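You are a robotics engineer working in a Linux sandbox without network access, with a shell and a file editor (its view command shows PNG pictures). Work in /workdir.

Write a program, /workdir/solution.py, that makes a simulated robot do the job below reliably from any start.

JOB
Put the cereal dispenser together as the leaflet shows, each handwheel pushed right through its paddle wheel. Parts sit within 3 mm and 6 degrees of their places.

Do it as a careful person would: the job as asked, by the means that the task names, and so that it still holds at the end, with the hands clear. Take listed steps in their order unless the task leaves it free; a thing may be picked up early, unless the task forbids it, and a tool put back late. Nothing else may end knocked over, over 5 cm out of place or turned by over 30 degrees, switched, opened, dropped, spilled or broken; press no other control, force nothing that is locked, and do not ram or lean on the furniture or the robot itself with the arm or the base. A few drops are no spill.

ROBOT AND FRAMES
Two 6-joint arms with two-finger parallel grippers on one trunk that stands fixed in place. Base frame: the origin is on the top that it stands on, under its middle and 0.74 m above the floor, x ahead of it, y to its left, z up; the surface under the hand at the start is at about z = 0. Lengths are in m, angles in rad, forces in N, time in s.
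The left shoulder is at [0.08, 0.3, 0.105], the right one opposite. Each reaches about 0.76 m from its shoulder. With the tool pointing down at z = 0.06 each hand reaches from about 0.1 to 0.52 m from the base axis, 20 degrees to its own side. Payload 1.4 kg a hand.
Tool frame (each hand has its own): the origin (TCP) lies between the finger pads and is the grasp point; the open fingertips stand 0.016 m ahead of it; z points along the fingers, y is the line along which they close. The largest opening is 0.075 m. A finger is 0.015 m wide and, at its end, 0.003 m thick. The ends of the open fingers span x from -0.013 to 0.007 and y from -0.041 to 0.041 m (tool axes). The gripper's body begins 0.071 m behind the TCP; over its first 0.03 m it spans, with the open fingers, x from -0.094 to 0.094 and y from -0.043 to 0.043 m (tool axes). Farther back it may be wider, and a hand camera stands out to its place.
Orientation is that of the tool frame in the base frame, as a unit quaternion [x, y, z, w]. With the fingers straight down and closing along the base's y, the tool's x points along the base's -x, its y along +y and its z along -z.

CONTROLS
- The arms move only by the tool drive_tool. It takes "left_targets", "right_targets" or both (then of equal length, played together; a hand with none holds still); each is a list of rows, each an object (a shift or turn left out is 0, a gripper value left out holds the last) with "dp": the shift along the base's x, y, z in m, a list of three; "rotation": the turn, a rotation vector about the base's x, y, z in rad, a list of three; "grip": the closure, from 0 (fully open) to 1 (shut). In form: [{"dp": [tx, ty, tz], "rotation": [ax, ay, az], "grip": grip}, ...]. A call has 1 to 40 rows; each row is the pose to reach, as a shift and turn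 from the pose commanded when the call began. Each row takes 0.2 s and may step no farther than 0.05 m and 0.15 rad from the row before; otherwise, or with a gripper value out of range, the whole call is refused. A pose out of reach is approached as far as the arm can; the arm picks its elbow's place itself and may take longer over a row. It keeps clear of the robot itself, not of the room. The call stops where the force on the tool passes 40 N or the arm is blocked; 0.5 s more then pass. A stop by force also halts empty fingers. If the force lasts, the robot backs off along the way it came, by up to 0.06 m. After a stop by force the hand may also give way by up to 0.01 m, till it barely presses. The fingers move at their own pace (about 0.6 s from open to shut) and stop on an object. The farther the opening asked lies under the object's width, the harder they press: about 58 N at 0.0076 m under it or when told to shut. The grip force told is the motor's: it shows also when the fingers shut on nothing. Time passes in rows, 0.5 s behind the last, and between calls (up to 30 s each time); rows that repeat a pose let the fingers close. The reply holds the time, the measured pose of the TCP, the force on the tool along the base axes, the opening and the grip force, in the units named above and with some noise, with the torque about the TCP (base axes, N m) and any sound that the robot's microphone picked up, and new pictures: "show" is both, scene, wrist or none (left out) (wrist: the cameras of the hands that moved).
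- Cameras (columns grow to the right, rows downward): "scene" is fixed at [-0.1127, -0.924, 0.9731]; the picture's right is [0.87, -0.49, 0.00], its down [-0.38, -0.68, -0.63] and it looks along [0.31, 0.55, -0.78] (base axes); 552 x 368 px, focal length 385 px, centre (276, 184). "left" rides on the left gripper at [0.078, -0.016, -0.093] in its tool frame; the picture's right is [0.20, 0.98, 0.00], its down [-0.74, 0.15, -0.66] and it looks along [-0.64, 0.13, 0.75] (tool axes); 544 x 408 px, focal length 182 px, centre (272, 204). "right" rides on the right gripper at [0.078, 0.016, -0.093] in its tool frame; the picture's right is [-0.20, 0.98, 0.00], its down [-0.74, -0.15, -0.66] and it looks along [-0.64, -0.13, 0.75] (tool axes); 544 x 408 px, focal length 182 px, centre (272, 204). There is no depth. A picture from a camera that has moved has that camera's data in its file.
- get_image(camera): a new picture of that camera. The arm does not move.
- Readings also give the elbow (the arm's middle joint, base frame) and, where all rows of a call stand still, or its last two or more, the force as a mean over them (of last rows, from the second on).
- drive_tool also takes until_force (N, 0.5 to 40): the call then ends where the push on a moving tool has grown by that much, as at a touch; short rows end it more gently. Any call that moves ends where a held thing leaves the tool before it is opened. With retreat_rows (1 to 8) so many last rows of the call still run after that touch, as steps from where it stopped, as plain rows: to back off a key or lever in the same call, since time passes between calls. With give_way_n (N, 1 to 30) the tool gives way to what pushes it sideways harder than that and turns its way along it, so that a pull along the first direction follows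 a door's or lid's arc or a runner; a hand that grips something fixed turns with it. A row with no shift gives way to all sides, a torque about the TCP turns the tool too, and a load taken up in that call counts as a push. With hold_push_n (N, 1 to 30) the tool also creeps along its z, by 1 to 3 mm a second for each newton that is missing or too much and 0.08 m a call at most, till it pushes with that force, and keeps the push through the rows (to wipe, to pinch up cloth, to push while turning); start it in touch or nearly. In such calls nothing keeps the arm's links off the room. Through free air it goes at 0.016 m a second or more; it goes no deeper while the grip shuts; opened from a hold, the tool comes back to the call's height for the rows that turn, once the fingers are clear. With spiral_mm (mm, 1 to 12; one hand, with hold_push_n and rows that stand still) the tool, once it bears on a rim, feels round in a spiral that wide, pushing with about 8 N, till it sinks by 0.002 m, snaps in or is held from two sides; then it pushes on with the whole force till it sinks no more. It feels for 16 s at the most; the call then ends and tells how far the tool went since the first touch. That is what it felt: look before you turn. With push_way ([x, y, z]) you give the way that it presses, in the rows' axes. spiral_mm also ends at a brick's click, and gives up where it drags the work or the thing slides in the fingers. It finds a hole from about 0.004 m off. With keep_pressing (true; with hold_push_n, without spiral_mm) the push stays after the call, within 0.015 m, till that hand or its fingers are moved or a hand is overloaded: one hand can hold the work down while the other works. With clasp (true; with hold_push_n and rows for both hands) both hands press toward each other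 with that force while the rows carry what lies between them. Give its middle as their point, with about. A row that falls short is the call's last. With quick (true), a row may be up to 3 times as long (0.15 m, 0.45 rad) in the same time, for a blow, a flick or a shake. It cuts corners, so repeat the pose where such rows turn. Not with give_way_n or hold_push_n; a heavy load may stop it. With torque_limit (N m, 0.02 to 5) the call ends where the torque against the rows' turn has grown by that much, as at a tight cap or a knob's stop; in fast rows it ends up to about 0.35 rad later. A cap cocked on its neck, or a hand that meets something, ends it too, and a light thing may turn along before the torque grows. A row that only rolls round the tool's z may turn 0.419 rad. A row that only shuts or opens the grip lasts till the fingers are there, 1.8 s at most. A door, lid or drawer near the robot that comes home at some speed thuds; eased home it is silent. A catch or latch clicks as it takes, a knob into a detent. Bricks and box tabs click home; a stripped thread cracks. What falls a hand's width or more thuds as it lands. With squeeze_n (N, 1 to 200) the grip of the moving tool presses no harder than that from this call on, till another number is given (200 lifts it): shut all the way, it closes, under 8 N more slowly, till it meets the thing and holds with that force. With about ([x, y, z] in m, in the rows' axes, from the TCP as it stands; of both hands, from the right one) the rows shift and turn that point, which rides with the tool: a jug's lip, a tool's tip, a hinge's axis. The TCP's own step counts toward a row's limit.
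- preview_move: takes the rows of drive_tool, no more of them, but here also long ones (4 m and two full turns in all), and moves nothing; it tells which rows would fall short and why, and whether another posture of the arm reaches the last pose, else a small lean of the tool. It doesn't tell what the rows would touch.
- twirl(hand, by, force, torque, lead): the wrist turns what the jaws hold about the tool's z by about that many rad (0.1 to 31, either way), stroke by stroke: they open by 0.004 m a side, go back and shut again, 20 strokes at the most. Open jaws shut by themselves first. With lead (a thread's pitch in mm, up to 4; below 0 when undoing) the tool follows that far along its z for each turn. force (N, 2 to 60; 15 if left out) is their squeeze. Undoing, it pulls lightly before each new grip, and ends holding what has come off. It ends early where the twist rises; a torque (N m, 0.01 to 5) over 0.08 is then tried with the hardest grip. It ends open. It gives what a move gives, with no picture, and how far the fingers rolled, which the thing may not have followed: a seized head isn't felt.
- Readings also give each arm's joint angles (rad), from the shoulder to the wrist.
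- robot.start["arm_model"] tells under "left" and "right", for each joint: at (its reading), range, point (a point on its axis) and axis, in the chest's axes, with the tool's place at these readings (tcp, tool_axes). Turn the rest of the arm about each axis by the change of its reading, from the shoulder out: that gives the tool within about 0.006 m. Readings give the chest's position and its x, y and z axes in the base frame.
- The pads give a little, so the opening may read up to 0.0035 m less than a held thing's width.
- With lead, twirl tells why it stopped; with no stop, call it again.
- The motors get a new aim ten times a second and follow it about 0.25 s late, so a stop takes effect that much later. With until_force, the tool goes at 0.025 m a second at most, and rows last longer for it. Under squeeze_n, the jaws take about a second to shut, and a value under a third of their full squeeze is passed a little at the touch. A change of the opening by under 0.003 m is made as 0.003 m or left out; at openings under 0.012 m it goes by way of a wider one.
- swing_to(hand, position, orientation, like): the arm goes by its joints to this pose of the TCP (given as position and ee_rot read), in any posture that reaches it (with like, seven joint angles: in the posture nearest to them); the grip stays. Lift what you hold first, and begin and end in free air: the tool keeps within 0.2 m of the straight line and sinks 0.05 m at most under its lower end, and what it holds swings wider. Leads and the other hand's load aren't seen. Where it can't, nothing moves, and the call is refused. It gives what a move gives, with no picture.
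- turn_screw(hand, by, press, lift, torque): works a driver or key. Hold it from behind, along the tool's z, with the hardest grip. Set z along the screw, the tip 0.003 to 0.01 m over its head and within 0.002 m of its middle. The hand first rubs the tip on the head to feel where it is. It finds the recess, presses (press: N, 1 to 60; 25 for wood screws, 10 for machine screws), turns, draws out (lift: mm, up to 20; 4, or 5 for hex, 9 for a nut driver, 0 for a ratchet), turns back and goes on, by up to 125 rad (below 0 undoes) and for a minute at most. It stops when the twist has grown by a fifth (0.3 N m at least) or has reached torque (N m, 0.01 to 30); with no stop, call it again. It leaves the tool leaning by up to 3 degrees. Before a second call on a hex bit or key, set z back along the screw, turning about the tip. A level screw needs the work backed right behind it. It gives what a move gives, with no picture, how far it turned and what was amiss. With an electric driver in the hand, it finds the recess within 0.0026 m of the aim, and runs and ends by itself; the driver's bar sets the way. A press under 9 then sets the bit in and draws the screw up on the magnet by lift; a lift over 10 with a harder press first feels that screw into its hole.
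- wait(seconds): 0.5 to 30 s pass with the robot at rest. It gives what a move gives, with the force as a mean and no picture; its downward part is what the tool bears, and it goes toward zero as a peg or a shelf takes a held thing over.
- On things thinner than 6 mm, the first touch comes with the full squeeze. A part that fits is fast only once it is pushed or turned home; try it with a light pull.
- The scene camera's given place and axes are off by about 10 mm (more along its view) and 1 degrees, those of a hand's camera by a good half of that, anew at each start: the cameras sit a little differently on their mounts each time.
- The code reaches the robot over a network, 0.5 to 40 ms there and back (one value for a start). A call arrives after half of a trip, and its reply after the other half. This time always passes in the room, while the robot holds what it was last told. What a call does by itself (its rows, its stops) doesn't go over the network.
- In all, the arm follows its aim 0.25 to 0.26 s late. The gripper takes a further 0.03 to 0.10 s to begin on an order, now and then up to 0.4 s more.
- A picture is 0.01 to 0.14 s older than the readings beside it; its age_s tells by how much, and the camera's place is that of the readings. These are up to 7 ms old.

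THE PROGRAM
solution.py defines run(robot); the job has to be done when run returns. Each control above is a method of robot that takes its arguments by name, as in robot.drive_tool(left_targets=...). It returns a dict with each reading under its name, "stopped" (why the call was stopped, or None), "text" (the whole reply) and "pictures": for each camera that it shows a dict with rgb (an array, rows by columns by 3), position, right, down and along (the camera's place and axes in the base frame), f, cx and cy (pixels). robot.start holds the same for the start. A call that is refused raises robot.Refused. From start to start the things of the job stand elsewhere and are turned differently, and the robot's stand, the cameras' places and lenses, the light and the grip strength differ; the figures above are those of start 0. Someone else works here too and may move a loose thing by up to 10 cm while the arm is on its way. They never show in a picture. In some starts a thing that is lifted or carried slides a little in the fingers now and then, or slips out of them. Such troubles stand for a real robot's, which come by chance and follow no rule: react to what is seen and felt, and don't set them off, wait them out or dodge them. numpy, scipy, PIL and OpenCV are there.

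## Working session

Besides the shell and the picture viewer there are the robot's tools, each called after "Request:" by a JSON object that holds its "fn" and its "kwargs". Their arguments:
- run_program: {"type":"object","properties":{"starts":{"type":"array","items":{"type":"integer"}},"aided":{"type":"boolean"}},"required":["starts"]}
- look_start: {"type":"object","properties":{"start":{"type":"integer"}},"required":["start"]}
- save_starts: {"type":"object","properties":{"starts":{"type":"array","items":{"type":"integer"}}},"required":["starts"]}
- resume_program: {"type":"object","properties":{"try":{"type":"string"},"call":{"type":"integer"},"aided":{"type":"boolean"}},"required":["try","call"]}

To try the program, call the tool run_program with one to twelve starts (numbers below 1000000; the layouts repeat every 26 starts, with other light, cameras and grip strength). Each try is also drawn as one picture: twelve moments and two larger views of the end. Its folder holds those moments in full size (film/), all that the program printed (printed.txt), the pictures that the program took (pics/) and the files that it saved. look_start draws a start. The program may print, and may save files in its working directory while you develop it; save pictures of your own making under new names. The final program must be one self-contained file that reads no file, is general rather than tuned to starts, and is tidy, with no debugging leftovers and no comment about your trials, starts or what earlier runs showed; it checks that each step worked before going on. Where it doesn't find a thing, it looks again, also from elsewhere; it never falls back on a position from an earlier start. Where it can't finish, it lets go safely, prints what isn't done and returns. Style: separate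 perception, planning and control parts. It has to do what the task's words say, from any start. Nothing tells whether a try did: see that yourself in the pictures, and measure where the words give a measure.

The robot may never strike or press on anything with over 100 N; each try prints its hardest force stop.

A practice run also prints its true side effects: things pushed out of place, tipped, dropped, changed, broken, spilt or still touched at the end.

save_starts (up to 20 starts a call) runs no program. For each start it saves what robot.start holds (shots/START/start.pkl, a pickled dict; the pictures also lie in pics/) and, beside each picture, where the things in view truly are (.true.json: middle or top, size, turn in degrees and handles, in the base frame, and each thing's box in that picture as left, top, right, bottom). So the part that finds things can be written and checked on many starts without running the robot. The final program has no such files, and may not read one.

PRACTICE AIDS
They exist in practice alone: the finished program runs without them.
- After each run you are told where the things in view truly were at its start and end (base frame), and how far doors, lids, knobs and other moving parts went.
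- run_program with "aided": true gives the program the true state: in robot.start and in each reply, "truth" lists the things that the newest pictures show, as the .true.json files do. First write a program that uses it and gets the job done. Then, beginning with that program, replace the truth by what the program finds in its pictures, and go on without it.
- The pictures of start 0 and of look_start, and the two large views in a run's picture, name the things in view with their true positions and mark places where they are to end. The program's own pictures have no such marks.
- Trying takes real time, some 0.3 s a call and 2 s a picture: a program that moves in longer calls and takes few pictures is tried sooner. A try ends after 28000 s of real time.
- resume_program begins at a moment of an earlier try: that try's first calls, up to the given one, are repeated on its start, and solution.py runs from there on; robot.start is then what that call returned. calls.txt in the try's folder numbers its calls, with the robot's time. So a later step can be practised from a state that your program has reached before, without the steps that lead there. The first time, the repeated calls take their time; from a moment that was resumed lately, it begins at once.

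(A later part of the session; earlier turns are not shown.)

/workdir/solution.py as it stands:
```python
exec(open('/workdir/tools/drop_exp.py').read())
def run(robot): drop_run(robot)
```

```bash
cd /workdir; ls; ls src tools; wc -l src/*; cat tools/build.py; cat tools/dev.py
```

```text
old
pics
runs
shots
solution.py
src
start0
tools
view
src:
a_math.py
b_shape.py
c_arm.py
d_parts.py
e_fit.py
f_world.py
g_sight.py
j_room.py
k_plan.py
m_control.py
n_handle.py
p_job.py

tools:
__pycache__
ba.py
bias.py
build.py
cp.py
dbg.py
dev.py
devs.py
dim.json
dims.py
drop_exp.py
ed.py
fing.py
hist.py
kin0.py
lay.py
lg
lib0.py
meas.py
models.py
mont.py
mv.py
mvs.py
nest_exp.py
plansim.py
raw.py
refine.py
refine2.py
relook.py
replay.py
sitemap.py
sm
sol.py
tipsim.py
tr.py
views.py
zoom.py
   128 src/a_math.py
    99 src/b_shape.py
   103 src/c_arm.py
   210 src/d_parts.py
   293 src/e_fit.py
   223 src/f_world.py
   291 src/g_sight.py
   180 src/j_room.py
   459 src/k_plan.py
   166 src/m_control.py
   255 src/n_handle.py
   174 src/p_job.py
  2581 total
import glob
def source(): return ''.join(open(f).read() for f in sorted(glob.glob('/workdir/src/*.py')))
if __name__=='__main__': open('/workdir/tools/sol.py','w').write(source())
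"""Dev harness: exec'd by solution.py. Logs calls, pictures and checkpoints."""
import os
os.environ['OMP_NUM_THREADS']='1'; os.environ['OPENBLAS_NUM_THREADS']='1'
import sys,pickle,time,json,io,types,copy
sys.path.insert(0,'/workdir/tools')
exec(open('/workdir/tools/dbg.py').read())
import sol
class Rec:
    def __init__(s,robot,n=0): s.r=robot; s.n=n; s.start=robot.start; s.Refused=robot.Refused; s.truth={}; s.T=None; s.t=0; s.last=None
    def __getattr__(s,k):
        if k.startswith('__'): raise AttributeError(k)
        f=getattr(s.r,k)
        def g(**kw):
            r=f(**kw); s.n+=1; s.t=r.get('t',s.t); s.last=r
            if r.get('truth') and r.get('pictures'): s.T=r['truth']
            if k=='drive_tool':
                with open('moves.pkl','ab') as o: pickle.dump((s.n,kw,{a:b for a,b in r.items() if a not in('pictures','truth')}),o)
                if r['stopped'] or 'short' in r['text'] or 'sound' in r['text'].lower(): log('  TEXT',r['stopped'],' | '.join([l for l in r['text'].split('\n') if not l.startswith(('left_','right_','chest','t:','truth','left joints','right joints'))][:3]))
            return r
        return g
REC=None
World.caution=1.0; Part.sightings=Part.credit=Part.holes_seen=Part.times_moved=0; Part.fallen=False; Part.grasp=None; Grasp.margins=1.0
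def log(*a):
    with open('log.txt','a') as o: print('%3d %5.0f'%(REC.n,REC.t),*a,file=o)
class P(pickle.Pickler):
    def persistent_id(s,o):
        if isinstance(o,Rec): return 'robot'
        if isinstance(o,Kind): return 'kind:'+KN[id(o)]
KN={}
KINDS={}
def kinds():
    if not KINDS:
        KINDS.update({'stand':stand_kind(),'tray':tray_kind(),'bridge':bridge_kind(),'chute':chute_kind(),'paddle wheel':paddle_kind(),'hopper':hopper_kind()})
        for c in('orange','green'): KINDS[c+' handwheel']=handwheel_kind(c); KINDS[c+' lid']=lid_kind(c)
    return KINDS
class U(pickle.Unpickler):
    def persistent_load(s,p): return REC if p=='robot' else kinds()[p[5:]]
def dumps(o,world):
    KN.update({id(p.kind):p.name for p in world.parts}); b=io.BytesIO(); P(b).dump(o); return b.getvalue()
def loads(b):
    o=U(io.BytesIO(b)).load()
    if isinstance(o,tuple): o[0].__dict__.setdefault('bare_spots',[])
    if isinstance(o,Job):
        o.world.setbacks=[x if isinstance(x,tuple) else (x,1.8) for x in o.world.__dict__.get('setbacks',[])]
        if hasattr(o,'arms'):
            o.hands={}
            for n,a in o.__dict__.pop('arms').items():
                h=o.hands[n]=Hand.__new__(Hand); h.__dict__.update(world=o.world,eyes=o.eyes,name=n,arm=a,tool=a.tool,gripped=None); a.__dict__.setdefault('vigour',np.ones(6))
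        if o.planner:
            o.world.__dict__.setdefault('bare_spots',[])
            for a,b in zip(o.planner.seats,leaflet_seats(o.world)): a.__dict__.update({k:v for k,v in b.__dict__.items() if k not in("part","support") and not(k=='sound' and hasattr(a,k))})
    return o
def checkpoint(job,tag=''):
    for h in job.hands.values(): h.arm.reply={k:v for k,v in h.arm.reply.items() if k!='pictures'}
    v=job.eyes.views; job.eyes.views={}
    open('cp_%d.pkl'%REC.n,'wb').write(dumps(job,job.world)); log('CHECKPOINT',tag); job.eyes.views=v
def short(p): return ''.join(w[:2] for w in p.name.split())
def true_of(p,W):
    T=getattr(REC,'T',None)
    if not T: return None
    REC.truth.update({t['name']:t for t in T if 'stand' in t['name']}); st=REC.truth.get('dispenser stand'); c=[t for t in T if TN.get(t['name'])==p.name]
    if not c or not st: return None
    S=frame((*st['centre'][:2],0),rot_z(st['yaw']*DEG)); m=carry(inverse(W.named('stand')[0].pose()),p.middle())
    t=min(c,key=lambda t:norm(carry(inverse(S),np.array(t['centre']))-m))
    return carry(inverse(S),np.array(t['centre'])),t,st,m
def truth(p,W):
    r=true_of(p,W)
    if r is None: return ''
    x,t,st,m=r
    return 'T %s yaw %d tilt %d z %s bel %s st %s'%((x/MM).round(1),t['yaw']-st['yaw'],t['tilt'],t['foot_top_z'],((m-x)/MM).round(0),st['centre'][:2])
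def wrap(cls,name,after=None,before=None):
    f=getattr(cls,name)
    def g(self,*a,**k):
        if before: before(self,*a,**k)
        r=f(self,*a,**k)
        if after: after(self,r,*a,**k)
        return r
    setattr(cls,name,g)
class Enough(Exception): pass
sol.print=lambda *a,**k: None if str(a[0]).startswith('Trying') else print(*a,**k)
def hook(steps):
    study=Eyes.study
    def study2(self,camera,picture,watched=()):
        T=getattr(REC,'T',None) if REC.n else REC.start.get('truth')
        with open('look_%d_%s.pkl'%(REC.n,camera),'wb') as o: o.write(dumps((self.world,camera,{**picture,'rgb':cv2.imencode('.png',picture['rgb'])[1]},list(watched),T),self.world))
        t=time.time(); tried={}; fol=Sight.follow; known=set(self.world.known())
        def fol2(s,part,w):
            f=fol(s,part,w); tried[part]=f; return f
        Sight.follow=fol2
        try: s=study(self,camera,picture,watched)
        finally: Sight.follow=fol
        out=''
        for p in self.world.parts:
            f=s.fits.get(p) or tried.get(p)
            if f is not None and (p in watched or f is not tried.get(p) or (p not in s.fits and p.misses)):
                out+=' %s%s %.2f/%d'%('!' if p not in s.fits else '+' if f is not tried.get(p) else '',short(p),f.support,f.size)
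            if self.robot is not None and self.world.rests and (p in known)!=p.known: log('FOUND' if p.known else 'LOST',p.name,camera,(p.middle()/MM).round(),truth(p,self.world))
        log(' look',camera,out)
        return s
    Eyes.study=study2
    def gl(self,r,targets,*a,**k):
        e=offset(targets[-1],self.tool.pose()); R=targets[-1][:3,:3]
        log('  glide err',(R@e[:3]/MM).round(1),(R@e[3:]/DEG).round(1),'F',self.reply[self.hand+'_contact_force'])
    wrap(Arm,'glide',gl); wrap(Arm,'haul',gl)
    wrap(Arm,'grip',lambda self,r,o:log('  grip %.0f -> %.1f'%(o/MM,self.tool.opening/MM)))
    wrap(Seat,'misfit',lambda self,r,gap:log('   misfit@%.0f %.1f %.1f'%(gap/MM,r[0]/MM,r[1]/MM),(offset(self.pose_at(gap),self.part.pose())/spread(1,1)).round(1)))
    wrap(Arm,'spiral',lambda self,r,t,a,i,rad:log('  circle',rad,'F',self.reply[self.hand+'_contact_force']))
    wrap(Job,'verify',None,lambda self,seat,shown:log('  verify',short(seat.part),shown,'%.2f'%seat.fault()))
    def done(self,r,m):
        p=m.part; log('  DONE',p.name,(offset(m.seat.local,p.local)/spread(1,1)).round(1) if m.seat and p.parent else '',truth(p,self.world))
    def mv(self,m):
        REC.move=m; log('MOVE',m.part.name,m.take.hand,'%.1f'%m.cost,'seat' if m.seat else m.put.place.pose[:2,3],joints_for(m.take.hand,m.take.tool)/DEG//1,joints_for(m.put.hand,m.put.tool)/DEG//1,'plan %.0fs'%(time.process_time()-REC.t0))
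    wrap(Job,'carry_out',done,mv)
    def st(self):
        checkpoint(self); REC.t0=time.process_time(); REC.steps=getattr(REC,'steps',0)+1 if 'steps' in REC.__dict__ else 1
        if REC.steps>steps: raise Enough()
    wrap(Job,'step',None,st)
    def rec(self):
        m=REC.__dict__.get('move'); log('TROUBLE',sys.exc_info()[1],truth(m.part,self.world) if m else '')
    wrap(Job,'recover',None,rec)
def dev_run(robot,resume=None,steps=99):
    global REC
    hook(steps); REC=Rec(robot,resume[1] if resume else 0)
    if resume:
        job=loads(open(min(glob.glob('/workdir/runs/%s*/cp_%d.pkl'%resume),key=len),'rb').read()); Job.survey=lambda s:None
        job.eyes.views={h:View(pickle.load(open('/workdir/shots/0/start.pkl','rb'))['pictures'][h]) for h in SIDES}
    else: job=Job(REC)
    try:
        try: job.assemble(); log('FINISHED')
        except (DeadEnd,Trouble,robot.Refused) as r: log('STOPPING',r)
        job.finish(); job.eyes.look('scene')
        for s in job.planner.seats if job.planner else ():
            r=true_of(s.part,job.world)
            if r is not None:
                want=carry(s.pose(at()),s.part.kind.middle); log('END',short(s.part),((r[0]-want)/MM).round(1),'yaw',(r[1]['yaw']-r[2]['yaw']+45)%90-45,'tilt',r[1]['tilt'],'bel %.2f'%(s.fault() if s.taken() else 9))
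    except Enough: pass
```

```bash
cd /workdir; cat src/a_math.py src/b_shape.py src/c_arm.py
```

```text
"""Assembles the cereal dispenser in the leaflet's order."""
from contextlib import suppress
from itertools import combinations, islice

import cv2
import numpy as np
from scipy.sparse import csr_matrix
from scipy.sparse.csgraph import dijkstra
from scipy.spatial.transform import Rotation

# ======================================================================================
# Geometry (poses are 4 x 4 matrices; most functions also take stacks of them)
# ======================================================================================

MM = 0.001
DEG = np.pi / 180
UP = np.array([0.0, 0.0, 1.0])


def rot_about(axis, angle):
    i, j = (axis + 1) % 3, (axis + 2) % 3
    out = np.zeros(np.shape(angle) + (3, 3))
    out[..., axis, axis] = 1
    out[..., i, i] = out[..., j, j] = np.cos(angle)
    out[..., j, i] = np.sin(angle)
    out[..., i, j] = -out[..., j, i]
    return out


def rot_x(angle):
    return rot_about(0, angle)


def rot_y(angle):
    return rot_about(1, angle)


def rot_z(angle):
    return rot_about(2, angle)


def rot_exp(vector):
    return cv2.Rodrigues(np.asarray(vector, float))[0]


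def rot_log(matrix):
    return Rotation.from_matrix(matrix).as_rotvec()


def frame(position=(0, 0, 0), rotation=np.eye(3)):
    pose = np.zeros(np.broadcast_shapes(np.shape(position)[:-1], np.shape(rotation)[:-2]) + (4, 4))
    pose[..., :3, :3], pose[..., :3, 3], pose[..., 3, 3] = rotation, position, 1
    return pose


def at(x=0.0, y=0.0, z=0.0, rotation=np.eye(3)):
    """A pose from millimetres."""
    return frame(np.array([x, y, z]) * MM, rotation)


def turned(rotation):
    return frame(rotation=rotation)


def inverse(pose):
    back = np.swapaxes(pose[..., :3, :3], -1, -2)
    return frame(-(back @ pose[..., :3, 3:])[..., 0], back)


def carry(pose, points):
    moved = np.asarray(points) @ np.swapaxes(pose[..., :3, :3], -1, -2)
    return moved + (pose[..., None, :3, 3] if pose.ndim > 2 else pose[:3, 3])


def nudged(pose, twist):
    """The pose shifted and turned in its own axes."""
    return pose @ frame(twist[:3], rot_exp(twist[3:]))


def offset(start, end):
    """The twist, in the axes of start, that takes start to end."""
    step = inverse(start) @ end
    return np.concatenate([step[..., :3, 3], rot_log(step[..., :3, :3])], -1)


def shifted(pose, shift):
    return frame(pose[..., :3, 3] + shift, pose[..., :3, :3])


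def blend(start, end, share):
    return nudged(start, share * offset(start, end))


def skew(v):
    return np.array([[0, -v[2], v[1]], [v[2], 0, -v[0]], [-v[1], v[0], 0]])


def adjoint(pose):
    """Maps a twist in the pose's own axes to the same motion in its parent's axes."""
    out = np.zeros((6, 6))
    out[:3, :3] = out[3:, 3:] = pose[:3, :3]
    out[:3, 3:] = skew(pose[:3, 3]) @ pose[:3, :3]
    return out


def spread(shift, turn):
    """Standard deviations of a twist from millimetres and degrees, each one number or three."""
    return np.r_[np.broadcast_to(shift, 3) * MM, np.broadcast_to(turn, 3) * DEG]


def norm(v):
    return np.linalg.norm(v, axis=-1)


def unit(v):
    return v / np.maximum(norm(v), 1e-12)[..., None]


def ramp(values, low, high):
    return np.clip((values - low) / (high - low), 0, 1)


def apart(a, b):
    return norm(a[..., :3, 3] - b[..., :3, 3])


def angle_between(a, b):
    return np.arccos(np.clip((np.sum(a[..., :3, :3] * b[..., :3, :3], (-1, -2)) - 1) / 2, -1, 1))


# ======================================================================================
# Shapes of the parts (millimetres in the calls, metres in the results)
# ======================================================================================

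def square(half_x, half_y, corner=0.0):
    """Outline of a rectangle, counter-clockwise, with rounded corners if asked."""
    points = []
    for k, (sx, sy) in enumerate(((1, 1), (-1, 1), (-1, -1), (1, -1))):
        for a in (np.linspace(0, 90, 3) + 90 * k) * DEG if corner else [0.0]:
            points.append((sx * (half_x - corner) + corner * np.cos(a),
                           sy * (half_y - corner) + corner * np.sin(a)))
    return np.array(points)


def circle(radius, sides=20):
    a = np.arange(sides) * 2 * np.pi / sides
    return radius * 1.006 * np.c_[np.cos(a), np.sin(a)]


ALONG_Y = turned(rot_x(-np.pi / 2))


class Shape:
    """Triangles that hide what lies behind them, edges to look for, and boxes to keep clear of."""

    def __init__(self, colour, clear=False):
        self.colour, self.clear = colour, clear
        self.triangles = np.zeros((0, 3, 3))
        self.edges = np.zeros((0, 4, 3))
        self.outline_only = np.zeros(0, bool)
        self.edge_colours, self.bevels = [], np.zeros(0)
        self.boxes = []

    def add_edge(self, a, b, left, right, outline_only, colour, bevel=0.0):
        self.bevels = np.append(self.bevels, bevel * MM)
        self.edges = np.concatenate([self.edges, [[a, b, left, right]]])
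        self.outline_only = np.append(self.outline_only, outline_only)
        self.edge_colours.append(colour or self.colour)

    def loft(self, rings, pose=np.eye(4), caps=(-1, 1), round_sides=False, soft=(), unseen=(),
             solid=True, colour=None, bevel=0.0):
        """Skins a list of (outline, height).

        A cap is the z direction that the end face looks along, or 0 for none. Soft rings and round
        sides show only where they are the outline; unseen rings are never looked for. The bevel is
        the radius by which the edges, or those of each ring, are rounded.
        """
        loops = [carry(pose, np.c_[o, np.full(len(o), z)] * MM) for o, z in rings]
        count, bevels = len(loops[0]), np.broadcast_to(bevel, len(rings))
        ahead = (np.arange(count) + 1) % count
        bands = [unit(np.cross(hi[ahead] - lo, hi - lo[ahead])) for lo, hi in zip(loops, loops[1:])]
        ends = [np.tile(pose[:3, 2] * cap, (count, 1)) if cap else band
                for cap, band in zip(caps, (bands[0], bands[-1]))]
        faces = []
        for lo, hi, band in zip(loops, loops[1:], bands):
            for i, j in enumerate(ahead):
                faces += [(lo[i], lo[j], hi[j]), (lo[i], hi[j], hi[i])]
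                self.add_edge(lo[j], hi[j], band[i], band[j], round_sides, colour, 0.0 if round_sides else bevels[0])
        normals = [ends[0]] + bands + [ends[1]]
        for k, loop in enumerate(loops):
            if k not in unseen:
                for i, j in enumerate(ahead):
                    self.add_edge(loop[i], loop[j], normals[k][i], normals[k + 1][i], k in soft, colour, bevels[k])
        for cap, loop in zip(caps, (loops[0], loops[-1])):
            if cap and solid:
                faces += [(loop[0], loop[i], loop[i + 1])[::cap] for i in range(1, count - 1)]
        self.triangles = np.concatenate([self.triangles, faces])

    def block(self, half_x, half_y, low, high, pose=np.eye(4), **options):
        self.loft([(square(half_x, half_y), low), (square(half_x, half_y), high)], pose, **options)

    def plate(self, half_x, half_y, z, pose=np.eye(4), facing=1):
        """A face without edges."""
        p = carry(pose, np.c_[square(half_x, half_y), np.full(4, z)] * MM)
        self.triangles = np.concatenate([self.triangles, [p[[0, 1, 2]][::facing], p[[0, 2, 3]][::facing]]])

    def mark(self, outline, pose, colour=None):
        """A line drawn on a face that looks along the pose's z."""
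        loop = carry(pose, np.c_[outline, np.zeros(len(outline))] * MM)
        for a, b in zip(loop, np.roll(loop, -1, 0)):
            self.add_edge(a, b, pose[:3, 2], pose[:3, 2], False, colour or "any")

    def keep_clear(self, half_x, half_y, low, high, x=0.0, y=0.0):
        self.boxes.append(np.array([[x, y, (low + high) / 2], [half_x, half_y, (high - low) / 2]]) * MM)

    def keep_walls_clear(self, half_x, half_y, low, high):
        for side in (-1, 1):
            self.keep_clear(half_x, 1.5, low, high, y=side * (half_y - 1.5))
            self.keep_clear(1.5, half_y, low, high, x=side * (half_x - 1.5))

    def skin(self, spacing=26 * MM):
        """Points spread over the boxes."""
        points = []
        for centre, half in self.boxes:
            lines = [np.linspace(-h, h, int(2 * h / spacing) + 2) if h > 3 * MM else [0.0] for h in half]
            points += list(centre + np.stack(np.meshgrid(*lines), -1).reshape(-1, 3))
        return np.array(points)[np.unique(np.round(np.array(points) / (9 * MM)), axis=0, return_index=True)[1]]


# ======================================================================================
# The arms' geometry
# ======================================================================================

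SIDES = {"right": 1, "left": -1}
LOWER = np.array([-2.583, -1.535, 0.035, -1.535, 0.035, -2.059])
UPPER = np.array([3.019, 2.059, 3.054, 1.535, 3.106, 2.059])
UPPER_ARM, FOREARM, WRIST_DROP = 0.264, np.array([0.245, 0.0, 0.06]), 0.074
WRIST_TO_TOOL = np.array([-0.044, 0.0, -0.1662])
FINGERS_DOWN = np.diag([-1.0, 1.0, -1.0])
WIDEST = 0.075

FINGER_BALLS = np.array([  # x, distance outside the pad, z, radius
    (3.5, 1.5, 13.5, 2.5), (-3, 1.5, 13.5, 2.5), (-9, 2, 8, 3), (3, 2.5, 3, 3.5), (-16, 3, -2, 4),
    (1, 4.5, -12, 5.5), (-25, 4.5, -12, 5.5), (-2, 8, -29, 9), (-21, 8, -29, 9), (-40, 8, -31, 9),
    (-6, 12, -54, 13), (-32, 12, -54, 13), (-58, 12, -56, 13), (-82, 12, -67, 13)]) * MM
BODY_BALLS = np.array(  # x, y toward the camera's side, z, radius
    [(x, y, -84, 16) for x in (-8, -44, -80) for y in (-33, 0, 33)]
    + [(-44, 0, -115, 33), (-44, 0, -145, 33), (5, 5, -121, 11), (32, 9, -116, 11), (58, 13, -110, 11),
       (87, 17, -103, 22)]) * MM
LINK_RADII = np.array([38, 36, 36, 44, 36, 34, 34, 34, 38, 40, 36]) * MM
FINGER_COUNT = 2 * len(FINGER_BALLS)


def arm_root(hand):
    return np.array([0.06, -0.3 * SIDES[hand], 0.105])


def arm_chain(hand, q):
    """A point on each joint's axis, the axes, and the tool's pose."""
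    s, q = SIDES[hand], np.moveaxis(q, -1, 0)
    turn = rot_z(s * q[0])
    shoulder = arm_root(hand) + 0.02 * turn[..., 0]
    elbow = shoulder + UPPER_ARM * (turn @ rot_y(q[1]))[..., 2]
    wrist = elbow + turn @ rot_y(q[1] + q[2] - np.pi / 2) @ FOREARM
    pitched = turn @ rot_y(q[1] + q[2] + q[3] - np.pi)
    knuckle = wrist - WRIST_DROP * pitched[..., 2]
    rolled = pitched @ rot_x(-s * (q[4] - np.pi / 2)) @ rot_z(-s * q[5])
    points = np.stack([shoulder - 0.02 * turn[..., 0], shoulder, elbow, wrist, knuckle, knuckle], -2)
    axes = np.stack([s * turn[..., 2]] + 3 * [turn[..., 1]] + [-s * pitched[..., 0], -s * rolled[..., 2]], -2)
    return points, axes, frame(knuckle + rolled @ WRIST_TO_TOOL, rolled @ FINGERS_DOWN)


def tool_pose(hand, q):
    return arm_chain(hand, q)[2]


def jacobian(hand, q, pose):
    """The twist of a pose that rides on the tool, in its own axes, for a turn of each joint."""
    points, axes, _ = arm_chain(hand, q)
    return np.r_[(np.cross(axes, pose[:3, 3] - points) @ pose[:3, :3]).T, (axes @ pose[:3, :3]).T]


def joints_for(hand, pose):
    """Joint angles for a tool pose, with the elbow up; the elbow is straight beyond the arm's length."""
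    s, rolled = SIDES[hand], pose[..., :3, :3] @ FINGERS_DOWN
    x, y, z = np.moveaxis(pose[..., :3, 3] - rolled @ WRIST_TO_TOOL - arm_root(hand), -1, 0)
    heading = np.arctan2(y, x)
    local = rot_z(-heading) @ rolled
    lean = np.arcsin(np.clip(-local[..., 1, 2], -1, 1))
    pitch, roll = np.arctan2(local[..., 0, 2], local[..., 2, 2]), np.arctan2(local[..., 1, 0], local[..., 1, 1])
    out, up = np.hypot(x, y) - 0.02 + WRIST_DROP * np.sin(pitch), z + WRIST_DROP * np.cos(pitch)
    forearm = norm(FOREARM)
    cosine = np.clip((out ** 2 + up ** 2 - UPPER_ARM ** 2 - forearm ** 2) / (2 * UPPER_ARM * forearm), -1, 1)
    bend = np.arccos(cosine)
    shoulder = np.arctan2(out, up) - np.arctan2(forearm * np.sin(bend), UPPER_ARM + forearm * cosine)
    elbow = bend + np.arctan2(FOREARM[2], FOREARM[0])
    return np.stack([s * heading, shoulder, elbow, pitch + np.pi - shoulder - elbow, np.pi / 2 - s * lean, -s * roll], -1)


def joint_room(q):
    """How far the joints are from their stops, the elbow from being straight and the wrist from locking."""
    stops = np.minimum(q - LOWER, UPPER - q).min(-1)
    forearm = q[..., 1] + q[..., 2]
    knuckle = (0.02 + UPPER_ARM * np.sin(q[..., 1]) + FOREARM[0] * np.sin(forearm) - FOREARM[2] * np.cos(forearm)
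               + WRIST_DROP * np.sin(forearm + q[..., 3]))
    return np.min([stops, (q[..., 2] - 0.72) / 2, (1.2 - np.abs(q[..., 4] - np.pi / 2)) / 2, 3.5 * (knuckle - 0.04)], 0)


def gripper_balls(hand, opening):
    """Balls (x, y, z, radius) that fill the fingers, then the gripper's body and camera."""
    finger = FINGER_BALLS + [0, opening / 2, 0, 0]
    return np.concatenate([finger, finger * [1, -1, 1, 1], BODY_BALLS * [1, SIDES[hand], 1, 1]])


def link_centres(points, axes):
    """Centres of the balls that fill the upper arm, the forearm and the wrist."""
    shoulder, elbow, wrist, knuckle = (points[..., k, :] for k in (1, 2, 3, 4))
    across = unit(np.cross(wrist - elbow, axes[..., 2, :]))
    crook = elbow + 0.23 * (wrist - elbow) + 0.055 * across
    ahead = np.cross(axes[..., 3, :], unit(wrist - knuckle))
    centres = [shoulder + share * (elbow - shoulder) for share in (0.3, 0.53, 0.76, 1.0)]
    centres += [crook + share * (wrist - crook) for share in (0.0, 0.25, 0.5, 0.75, 1.0)]
    return np.stack(centres + [knuckle, knuckle + 0.06 * ahead], -2)


def arm_balls(hand, q, opening):
    points, axes, tool = arm_chain(hand, q)
    gripper = gripper_balls(hand, opening)
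    centres = np.concatenate([carry(tool, gripper[:, :3]), link_centres(points, axes)], -2)
    return centres, np.r_[gripper[:, 3], LINK_RADII]
```

```bash
cd /workdir; cat src/d_parts.py src/f_world.py
```

```text
# ======================================================================================
# The parts: how they look, lie and may be held
# ======================================================================================

def turns(rotate, count):
    return turned(rotate(np.arange(count) * 2 * np.pi / count))


class Grasp:
    """The tool's pose in a part's axes, with the width gripped and the opening to come in with.

    A grasp that is only planned keeps the full margins; one that has been made needs just a share of them.
    """

    def __init__(self, pose, width, opening, cost=0.0, margins=1.0):
        self.pose, self.width, self.opening, self.cost, self.margins = pose, width, opening, cost, margins

    def release(self):
        return min(self.opening, self.width + 13 * MM)


def pinches(spot, depth, width, opening, leans, best_lean=0, cost=0.0):
    """Grasps that close along the spot's y, with the fingertips that far below it, at each lean."""
    tip = np.array([(6, 0, 16), (-3, 0, 16), (-11, 0, 11), (-29, 0, -11), (-65, 0, -51)])
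    found = []
    for lean in leans:
        rotation = rot_y(-lean * DEG) @ FINGERS_DOWN
        height = -depth - (tip @ rotation.T)[:, 2].min()
        back = -(rotation @ [-1, 0, 16 - min(depth / 2, 8)])[0]
        found.append(Grasp(spot @ at(back, 0, height, rotation), width * MM, opening * MM, cost + ((lean - best_lean) / 40) ** 2))
    return found


class Kind:
    """What alike parts share.

    Lies are the poses in which such a part rests on the table, the usual one first; marks are spots of a known colour.
    The fingers may come at it slanted sideways by one of the slants; it then tips up as they close.
    """

    def __init__(self, shape, symmetries, lies, grasps, marks=None, slants=(0,)):
        self.shape, self.symmetries, self.lies, self.grasps = shape, symmetries, lies, grasps
        self.slants, self.skin = np.array(slants) * DEG, shape.skin()
        corners = shape.triangles.reshape(-1, 3)
        self.middle = (corners.min(0) + corners.max(0)) / 2
        self.radius = norm(corners - self.middle).max()
        self.marks = marks or [(shape.colour, self.middle)]

    def nearest_lie(self, pose):
        lies = np.concatenate([lie @ self.symmetries for lie in self.lies])
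        return lies[np.argmax(lies[:, 2, :3] @ pose[2, :3])]

    def level(self, pose):
        """The resting pose nearest to a pose."""
        lie = self.nearest_lie(pose)
        turn = pose[:3, :3] @ lie[:3, :3].T
        flat = rot_z(np.arctan2(turn[1, 0] - turn[0, 1], turn[0, 0] + turn[1, 1]))
        return frame(np.r_[pose[:2, 3], lie[2, 3]], flat @ lie[:3, :3])

    def tipped(self, pose):
        return np.max((self.lies[0] @ self.symmetries)[:, 2, :3] @ pose[2, :3]) < 0.7

    def headings(self, lie, step):
        """The turns on the table that make a difference to a part that lies like this."""
        alike = np.sum((lie @ self.symmetries @ inverse(lie))[:, 2, 2] > 0.999)
        return np.arange(0, 2 * np.pi / alike - 1e-6, step)


ACROSS = turned(rot_z(np.pi / 2))
WINDOW_X, PIN_X, HOLE_Z = 60, 128, 51


def stand_kind():
    s = Shape("steel")
    s.block(139.7, 62.1, 3.7, 16, bevel=2.8)
    s.keep_clear(140, 62, 0, 20)
    for side in (-1, 1):
        s.block(8.6, 29, 16, 109.4, at(side * PIN_X), caps=(0, 1), unseen=(0,), bevel=0.8)
        s.loft([(circle(4.9, 12), 109.4), (circle(4.9, 12), 130)], at(side * PIN_X), caps=(0, 1), round_sides=True,
               unseen=(0,), bevel=2)
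        s.block(89.4, 1.35, 16, 19.8, at(0, side * 43), caps=(0, 1))
        s.block(1.35, 29.4, 16, 19.8, at(side * 103), caps=(0, 1))
        s.block(27.9, 6.3, 5.1, 16.15, at(side * WINDOW_X, -56), colour="green" if side > 0 else "orange")
        s.keep_clear(8.5, 28.5, 18, 110, side * PIN_X)
        s.keep_clear(5, 5, 110, 130, side * PIN_X)
    grasps = [g for side in (-1, 1) for turn in turns(rot_z, 2)
              for g in pinches(at(side * PIN_X, 0, 109.5) @ ACROSS @ turn, 35, 17.2, 45, range(-30, 51, 10))]
    marks = [("orange", np.array([-WINDOW_X, -56, 16]) * MM), ("green", np.array([WINDOW_X, -56, 16]) * MM)]
    return Kind(s, turns(rot_z, 1), [at()], grasps, marks)


def tray_kind():
    s = Shape("black")
    outer, inner = square(100, 39.9, 7.1), square(97.6, 37.5, 4.7)
    s.loft([(outer, 0), (outer, 20), (inner, 20), (inner, 2.5)], round_sides=True, soft=(0, 1, 2), unseen=(3,), bevel=(7.5, 1.1, 1.1, 0))
    s.keep_clear(100, 40, 0, 2.5)
    s.keep_walls_clear(100, 40, 2.5, 20)
    grasps = [g for turn in turns(rot_z, 2) for x in (0, -15, 15, -45, 45)
              for g in pinches(at(x, 38.8, 20) @ turn, 12.5, 2.5, 30, range(-40, 41, 10), 0, (x / 30) ** 2)]
    grasps += [g for turn in turns(rot_z, 2)
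               for g in pinches(at(98.5, 0, 20) @ ACROSS @ turn, 12.5, 2.5, 30, range(-30, 41, 10), 0, 1.5)]
    return Kind(s, turns(rot_z, 2), [at()], grasps, slants=(0, -8, 8, -16, 16))


def bridge_kind():
    s = Shape("black")
    edge = [(-140, -22), (-96, -22), (-96, -36), (-24, -36), (-24, -18), (24, -18), (24, -36), (96, -36), (96, -22), (140, -22)]
    outline = np.array(edge + [(-x, -y) for x, y in edge])
    s.loft([(outline, -5.8), (outline, 5.8)], solid=False)
    for facing in (-1, 1):
        s.plate(24, 18, 6 * facing, facing=facing)
        for side in (-1, 1):
            s.plate(22, 22, 6 * facing, at(side * 118), facing)
            s.mark(circle(5.5, 12), at(side * PIN_X, 0, 6 * facing, rot_x((1 - facing) * np.pi / 2)))
            for bar in (-1, 1):
                s.plate(36, 6.9, 6 * facing, at(side * WINDOW_X, bar * 29.1), facing)
                s.plate(6.9, 22.2, 6 * facing, at(side * WINDOW_X + bar * 29.1), facing)
    for side in (-1, 1):
        s.loft([(square(22.2, 22.2), 5.8), (square(22.2, 22.2), -5.8)], at(side * WINDOW_X), caps=(1, -1), solid=False)
        s.keep_clear(36, 36, -6, 6, side * WINDOW_X)
        s.keep_clear(22, 22, -6, 6, side * 118)
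    s.keep_clear(24, 18, -6, 6)
    symmetries = np.concatenate([turns(rot_z, 2), turns(rot_z, 2) @ turned(rot_x(np.pi))])
    return Kind(s, symmetries, [at(z=6)], pinches(at(z=6), 10.5, 36, 58, range(-30, 31, 10), -10),
                slants=(0, -6, 6, -12, 12))


def chute_kind():
    s = Shape("white")
    outer, inner, spout, bore = square(29, 29, 3.7), square(25.9, 25.9, 0.5), square(20.4, 20.4, 1), square(17.5, 17.5, 0.5)
    s.loft([(spout, 0), (spout, 16), (outer, 16), (outer, 66), (inner, 66), (inner, 26), (bore, 16), (bore, 0)],
           caps=(0, 0), round_sides=True, unseen=(1, 5, 6))
    for side in (-1, 1):
        s.mark(circle(4.5, 12), at(0, side * 29, HOLE_Z, rot_x(-side * np.pi / 2)))
    s.keep_walls_clear(29, 29, 16, 66)
    s.keep_clear(21, 21, 0, 16)
    grasps = [g for turn in turns(rot_z, 4)[:2] for g in pinches(at(z=66) @ turn, 22, 58, 75, [*range(-60, 61, 10), 90], 5)]
    grasps += [g for turn in turns(rot_z, 4)[:2] for flip in turns(rot_z, 2)
               for g in pinches(turn @ at(0, 27.5, 66) @ flip, 14, 3.1, 28, range(-20, 21, 10), 0, 2.0)]
    on_side = at(0, 33, 29, rot_x(90 * DEG))
    return Kind(s, turns(rot_z, 2), [at(), on_side, on_side @ ACROSS], grasps)


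def paddle_kind():
    s = Shape("red")
    s.loft([(circle(7.3, 12), -25.3), (circle(7.3, 12), 25.3)], ALONG_Y, round_sides=True)
    for turn in turns(rot_z, 6):
        s.block(6.75, 1.1, -19.25, 19.25, ALONG_Y @ turn @ at(14.05))
    for side in (-1, 1):
        s.mark(circle(4.4, 12), at(0, side * 25.3, 0, rot_x(-side * np.pi / 2)))
    s.keep_clear(12, 25, -19, 19)
    s.keep_clear(21, 19, -3, 3)
    symmetries = np.concatenate([turns(rot_y, 6), turns(rot_y, 6) @ turned(rot_z(np.pi))])
    return Kind(s, symmetries, [at(z=18.7), at(0, 0, 26, rot_x(63 * DEG))],
                pinches(at(z=18.5) @ ACROSS, 11, 22.7, 40, range(-40, 51, 10), 0))


def handwheel_kind(colour):
    s = Shape(colour)
    s.loft([(circle(17), -42.3), (circle(17), -21.4)], ALONG_Y, round_sides=True, bevel=2.6)
    s.loft([(circle(7, 12), -21.4), (circle(7, 12), -18.7)], ALONG_Y, caps=(0, 1), round_sides=True, unseen=(0,))
    s.loft([(circle(4.07, 12), -18.7), (circle(4.07, 12), 39), (circle(2.7, 12), 42.5)], ALONG_Y, caps=(0, 1),
           round_sides=True, soft=(1, 2), colour="steel")
    s.keep_clear(15, 11, -15, 15, 0, -32)
    s.keep_clear(4, 32, -4, 4, 0, 10.5)
    grasps = [g for turn in turns(rot_z, 2)
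              for g in pinches(at(0, -34, 5) @ ACROSS @ turn, 11, 34.4, 56, range(-30, 51, 10), 0)]
    return Kind(s, turns(rot_y, 24), [at(z=17), at(0, 0, 42.3, rot_x(90 * DEG))], grasps, [(colour, np.array([0, -32, 0]) * MM)])


def hopper_kind():
    s = Shape("haze", clear=True)
    s.loft([(square(half, half), z) for half, z in ((25.5, 0), (25.5, 11.8), (47.5, 39.5), (47.5, 130), (44.6, 130))], caps=(0, 0))
    s.keep_walls_clear(47.5, 47.5, 30, 130)
    s.keep_clear(28, 28, 0, 30)
    grasps = [g for turn in turns(rot_z, 2) for g in pinches(at(0, 46, 130) @ turn, 24, 2, 30, range(-50, 51, 10), 20)]
    grasps += pinches(at(25, 0, 5, rot_y(90 * DEG)) @ at(rotation=rot_z(np.pi)), 34, 51, 72, (0,), cost=3.0)
    return Kind(s, turns(rot_z, 4), [at(), at(0, 65, 47.5, rot_x(90 * DEG))], grasps)


def lid_kind(colour):
    s = Shape(colour)
    plug = square(43.7, 43.7, 3.4)
    s.loft([(plug, 0), (plug, 8.4)], round_sides=True, unseen=(1,), bevel=(1.8, 0))
    s.block(48.3, 48.3, 8.4, 11.1, bevel=0.3)
    s.loft([(circle(9.2), 11.1), (circle(9.5), 23.5), (circle(11.8), 28.2), (circle(11.8), 32)], caps=(0, 1), round_sides=True,
           soft=(1, 2), bevel=(0, 0, 0, 0.8))
    s.keep_clear(48.5, 48.5, 0, 10)
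    s.keep_clear(9, 9, 10, 32)
    grasps = [g for turn in turns(rot_z, 24)[:6] for g in pinches(at(z=32) @ turn, 17, 22, 48, range(-50, 51, 10), 20)]
    return Kind(s, turns(rot_z, 4), [at()], grasps, [(colour, np.array([0, 0, 11]) * MM)])


def finger_shape(hand, opening):
    """The fingers as their camera sees them; the carriage and the body only hide."""
    s, half = Shape("finger"), opening / MM / 2
    for side in (-1, 1):
        root = -67 if side == -SIDES[hand] else -61.5
        rings = [(np.array([(6, 0.3), (6, thick), (6 - wide, thick), (6 - wide, hollow)]) + [0, half], z)
                 for z, wide, thick, hollow in ((root, 85, 23.3, 3.2), (-50.5, 71, 23.8, 3.2), (-10.6, 35.4, 7.3, 0.8),
                                                (11, 16.7, 3.3, 0), (16, 8.9, 2.4, -0.2))]
        s.loft([((ring * [1, side])[::side], z) for ring, z in rings], round_sides=True, soft=(4,), unseen=(0, 1, 2, 3))
    count = len(s.edges)
    s.block(8, 20, -80, -60.5, at(-2, -SIDES[hand] * (half - 17)))
    s.block(20, 14, -80, -60, at(-70, SIDES[hand] * (half + 10)))
    s.block(47, 49, -100, -70, at(-44))
    s.edges, s.outline_only = s.edges[:count], s.outline_only[:count]
    return s


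# ======================================================================================
# Perception: what is believed about the arms, the cameras and the parts (a Kalman filter)
# ======================================================================================

class Belief:
    """The joint covariance of the errors of everything that is estimated."""

    def __init__(self):
        self.covariance, self.members = np.zeros((0, 0)), []

    def enrol(self, member, deviations):
        start = len(self.covariance)
        self.covariance = np.pad(self.covariance, (0, len(deviations)))
        self.members.append(member)
        slots = slice(start, len(self.covariance))
        self.covariance[slots, slots] = np.diag(deviations ** 2)
        return slots

    def change(self, slots, mapping, added):
        self.covariance[slots] = mapping @ self.covariance[slots]
        self.covariance[:, slots] = self.covariance[:, slots] @ mapping.T
        self.covariance[slots, slots] += added

    def doubt(self, twists, floor):
        return twists @ self.covariance @ twists.T + np.diag(floor ** 2)

    def learn(self, twists, fit, floor):
        weights, pull = fit.likelihood()
        gain = self.covariance @ twists.T @ np.linalg.inv(np.eye(6) + weights @ self.doubt(twists, floor))
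        self.covariance -= gain @ weights @ twists @ self.covariance
        self.covariance = (self.covariance + self.covariance.T) / 2
        change = gain @ pull
        for member in self.members:
            member.correct(change[member.slots])


class Node:
    """A pose that is estimated relative to its parent, or to the robot's base if it has none."""

    def __init__(self, belief, parent, local, deviations):
        self.belief, self.parent, self.local = belief, parent, local
        self.slots = belief.enrol(self, deviations)

    def pose(self):
        return self.local if self.parent is None else self.parent.pose() @ self.local

    def twists(self):
        """The twist of this pose, in its own axes, for each of the belief's errors."""
        if self.parent is None:
            out = np.zeros((6, len(self.belief.covariance)))
        else:
            out = adjoint(inverse(self.local)) @ self.parent.twists()
        out[:, self.slots] += np.eye(6)
        return out

    def correct(self, change):
        self.local = nudged(self.local, change)

    def looseness(self, deviations):
        """The covariance of a doubt given in the parent's axes; what a tool holds turns about the fingers."""
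        back = inverse(self.local)
        root = adjoint(back if isinstance(self.parent, Tool) else turned(back[:3, :3])) * deviations
        return root @ root.T

    def loosen(self, deviations, kept=1.0):
        self.belief.change(self.slots, kept * np.eye(6), self.looseness(deviations))

    def put(self, parent, local, deviations):
        self.parent, self.local = parent, local
        self.loosen(deviations, kept=0.0)


class Tool:
    """Where a tool truly is: its joints read wrong by a fixed part and by one that changes with posture."""

    FIXED = np.array([1.5, 1.5, 1.5, 1.8, 1.8, 2.5]) * DEG
    CHANGING = np.array([0.2, 0.3, 0.3, 0.35, 0.35, 0.35]) * DEG

    def __init__(self, belief, hand, q, opening):
        self.belief, self.hand, self.q, self.opening = belief, hand, q, opening
        self.errors = np.zeros(12)
        self.slots = belief.enrol(self, np.r_[self.FIXED, self.CHANGING])

    def misreading(self):
        return self.errors[:6] + self.errors[6:]

    def joints(self):
        return self.q + self.misreading()

    def pose(self):
        return tool_pose(self.hand, self.joints())

    def spare(self, q):
        """The joints' room in a true posture; their stops go by the readings."""
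        return joint_room(q - self.misreading())

    def twists(self):
        out = np.zeros((6, len(self.belief.covariance)))
        out[:, self.slots] = np.tile(jacobian(self.hand, self.joints(), self.pose()), 2)
        return out

    def correct(self, change):
        self.errors += change

    def moved(self, q, opening):
        kept = np.exp(-min(0.02, 4 * norm(q - self.q)) - norm(q - self.q) / 1.2)
        self.errors[6:] *= kept
        changing = slice(self.slots.start + 6, self.slots.stop)
        self.belief.change(changing, kept * np.eye(6), np.diag(self.CHANGING ** 2 * (1 - kept ** 2)))
        self.q, self.opening = q, opening


class Part(Node):
    """A part of the dispenser. Its parent is the tool that holds it or the part that it sits on."""

    def __init__(self, belief, name, kind):
        super().__init__(belief, None, at(), np.zeros(6))
        self.name, self.kind, self.known = name, kind, False
        self.misses = self.sightings = self.credit = self.holes_seen = self.times_moved = 0
        self.grasp, self.fallen = None, False

    def held(self):
        return isinstance(self.parent, Tool)

    def seated(self):
        return isinstance(self.parent, Part)

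    def middle(self):
        return carry(self.pose(), self.kind.middle)

    def lay(self, pose, shift, turn):
        """Believes the part to lie on the table, within that many millimetres and degrees."""
        self.put(None, pose, spread((shift, shift, 0.3), (0.3, 0.3, turn)))
        self.known, self.misses = True, 0

    def unseat(self):
        """Believes the part to hang loosely where it is."""
        self.put(None, self.pose(), spread(2, 2))

    def lose(self):
        """Believes the part to have fallen from where it was."""
        self.put(None, self.pose(), spread(50, 30))
        self.known, self.fallen = False, True

    def relabel(self, pose, wanted):
        """Takes that one of its alike orientations which brings the pose nearest to the wanted one."""
        self.turn_axes(self.kind.symmetries[np.argmin(angle_between(pose @ self.kind.symmetries, wanted))])

    def turn_axes(self, turn):
        self.local = self.local @ turn
        self.belief.change(self.slots, adjoint(inverse(turn)), 0.0)

    def overlaps(self, other):
        points = carry(inverse(other.pose()) @ self.pose(), self.kind.skin)
        low, high = other.kind.skin.min(0) + 4 * MM, other.kind.skin.max(0) - 4 * MM
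        return np.mean(np.all((points > low - [0, 0, 0.01]) & (points < high), 1)) > 0.12


def joints_read(reply, hand):
    """The posture as the motors read it; the tool's pose tells it more steadily than the joints' angles."""
    return joints_for(hand, frame(reply[hand + "_position"], Rotation.from_quat(reply[hand + "_ee_rot"]).as_matrix()))


SPARE_HOPPERS = 2


class World:
    """Everything that is believed. At first it has room for more hoppers than there are, as they are easily mistaken."""

    def __init__(self, start):
        self.belief = Belief()
        self.tools = {hand: Tool(self.belief, hand, joints_read(start, hand), start[hand + "_finger_gap"]) for hand in SIDES}
        self.cameras = {"scene": Node(self.belief, None, View(start["pictures"]["scene"]).told_pose, spread((9, 9, 15), 1.0))}
        for hand, tool in self.tools.items():
            mount = inverse(tool.pose()) @ View(start["pictures"][hand]).told_pose
            self.cameras[hand] = Node(self.belief, tool, mount, spread((4.5, 4.5, 7), 0.55))
        chute, paddle, hopper = chute_kind(), paddle_kind(), hopper_kind()
        kinds = [("stand", stand_kind()), ("tray", tray_kind()), ("bridge", bridge_kind())]
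        for colour in ("orange", "green"):
            kinds += [("chute", chute), ("paddle wheel", paddle), ("hopper", hopper),
                      (colour + " handwheel", handwheel_kind(colour)), (colour + " lid", lid_kind(colour))]
        self.parts = [Part(self.belief, name, kind) for name, kind in kinds + SPARE_HOPPERS * [("hopper", hopper)]]
        self.rests, self.setbacks, self.bare_spots, self.caution = [], [], [], 1.0

    def note(self, reply):
        for hand, tool in self.tools.items():
            tool.moved(joints_read(reply, hand), reply[hand + "_finger_gap"])

    def named(self, name):
        return [part for part in self.parts if part.name == name]

    def known(self):
        return [part for part in self.parts if part.known]

    def held(self):
        return [part for part in self.parts if part.held()]

    def forget(self, part):
        """Notes that a hand's camera has not found a part where it was believed to lie."""
        part.known = False
        self.bare_spots.append((part.kind, part.pose()))

    def drop_doubles(self):
        """Where two alike parts are believed to lie in one place, one of them has yet to be found."""
        for pair in combinations([part for part in self.known() if part.parent is None], 2):
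            if pair[0].kind is pair[1].kind and norm(pair[0].middle() - pair[1].middle()) < 0.6 * pair[0].kind.radius:
                min(pair, key=lambda part: part.credit).known = False

    def best_hoppers(self):
        return sorted(self.named("hopper"), key=lambda part: -part.credit * part.known)[:2]

    def drop_spares(self):
        self.parts = [part for part in self.parts if part.name != "hopper" or part in self.best_hoppers()]

    def missing(self):
        """The parts whose places are not known for sure."""
        parts = [part for part in self.parts if part.name != "hopper"] + self.best_hoppers()
        return [part for part in parts if not part.known or part.misses and part.parent is None or part.sightings < 1 + part.kind.shape.clear]

    def layout(self):
        return {part: part.pose() for part in self.known() if not part.held()}
```

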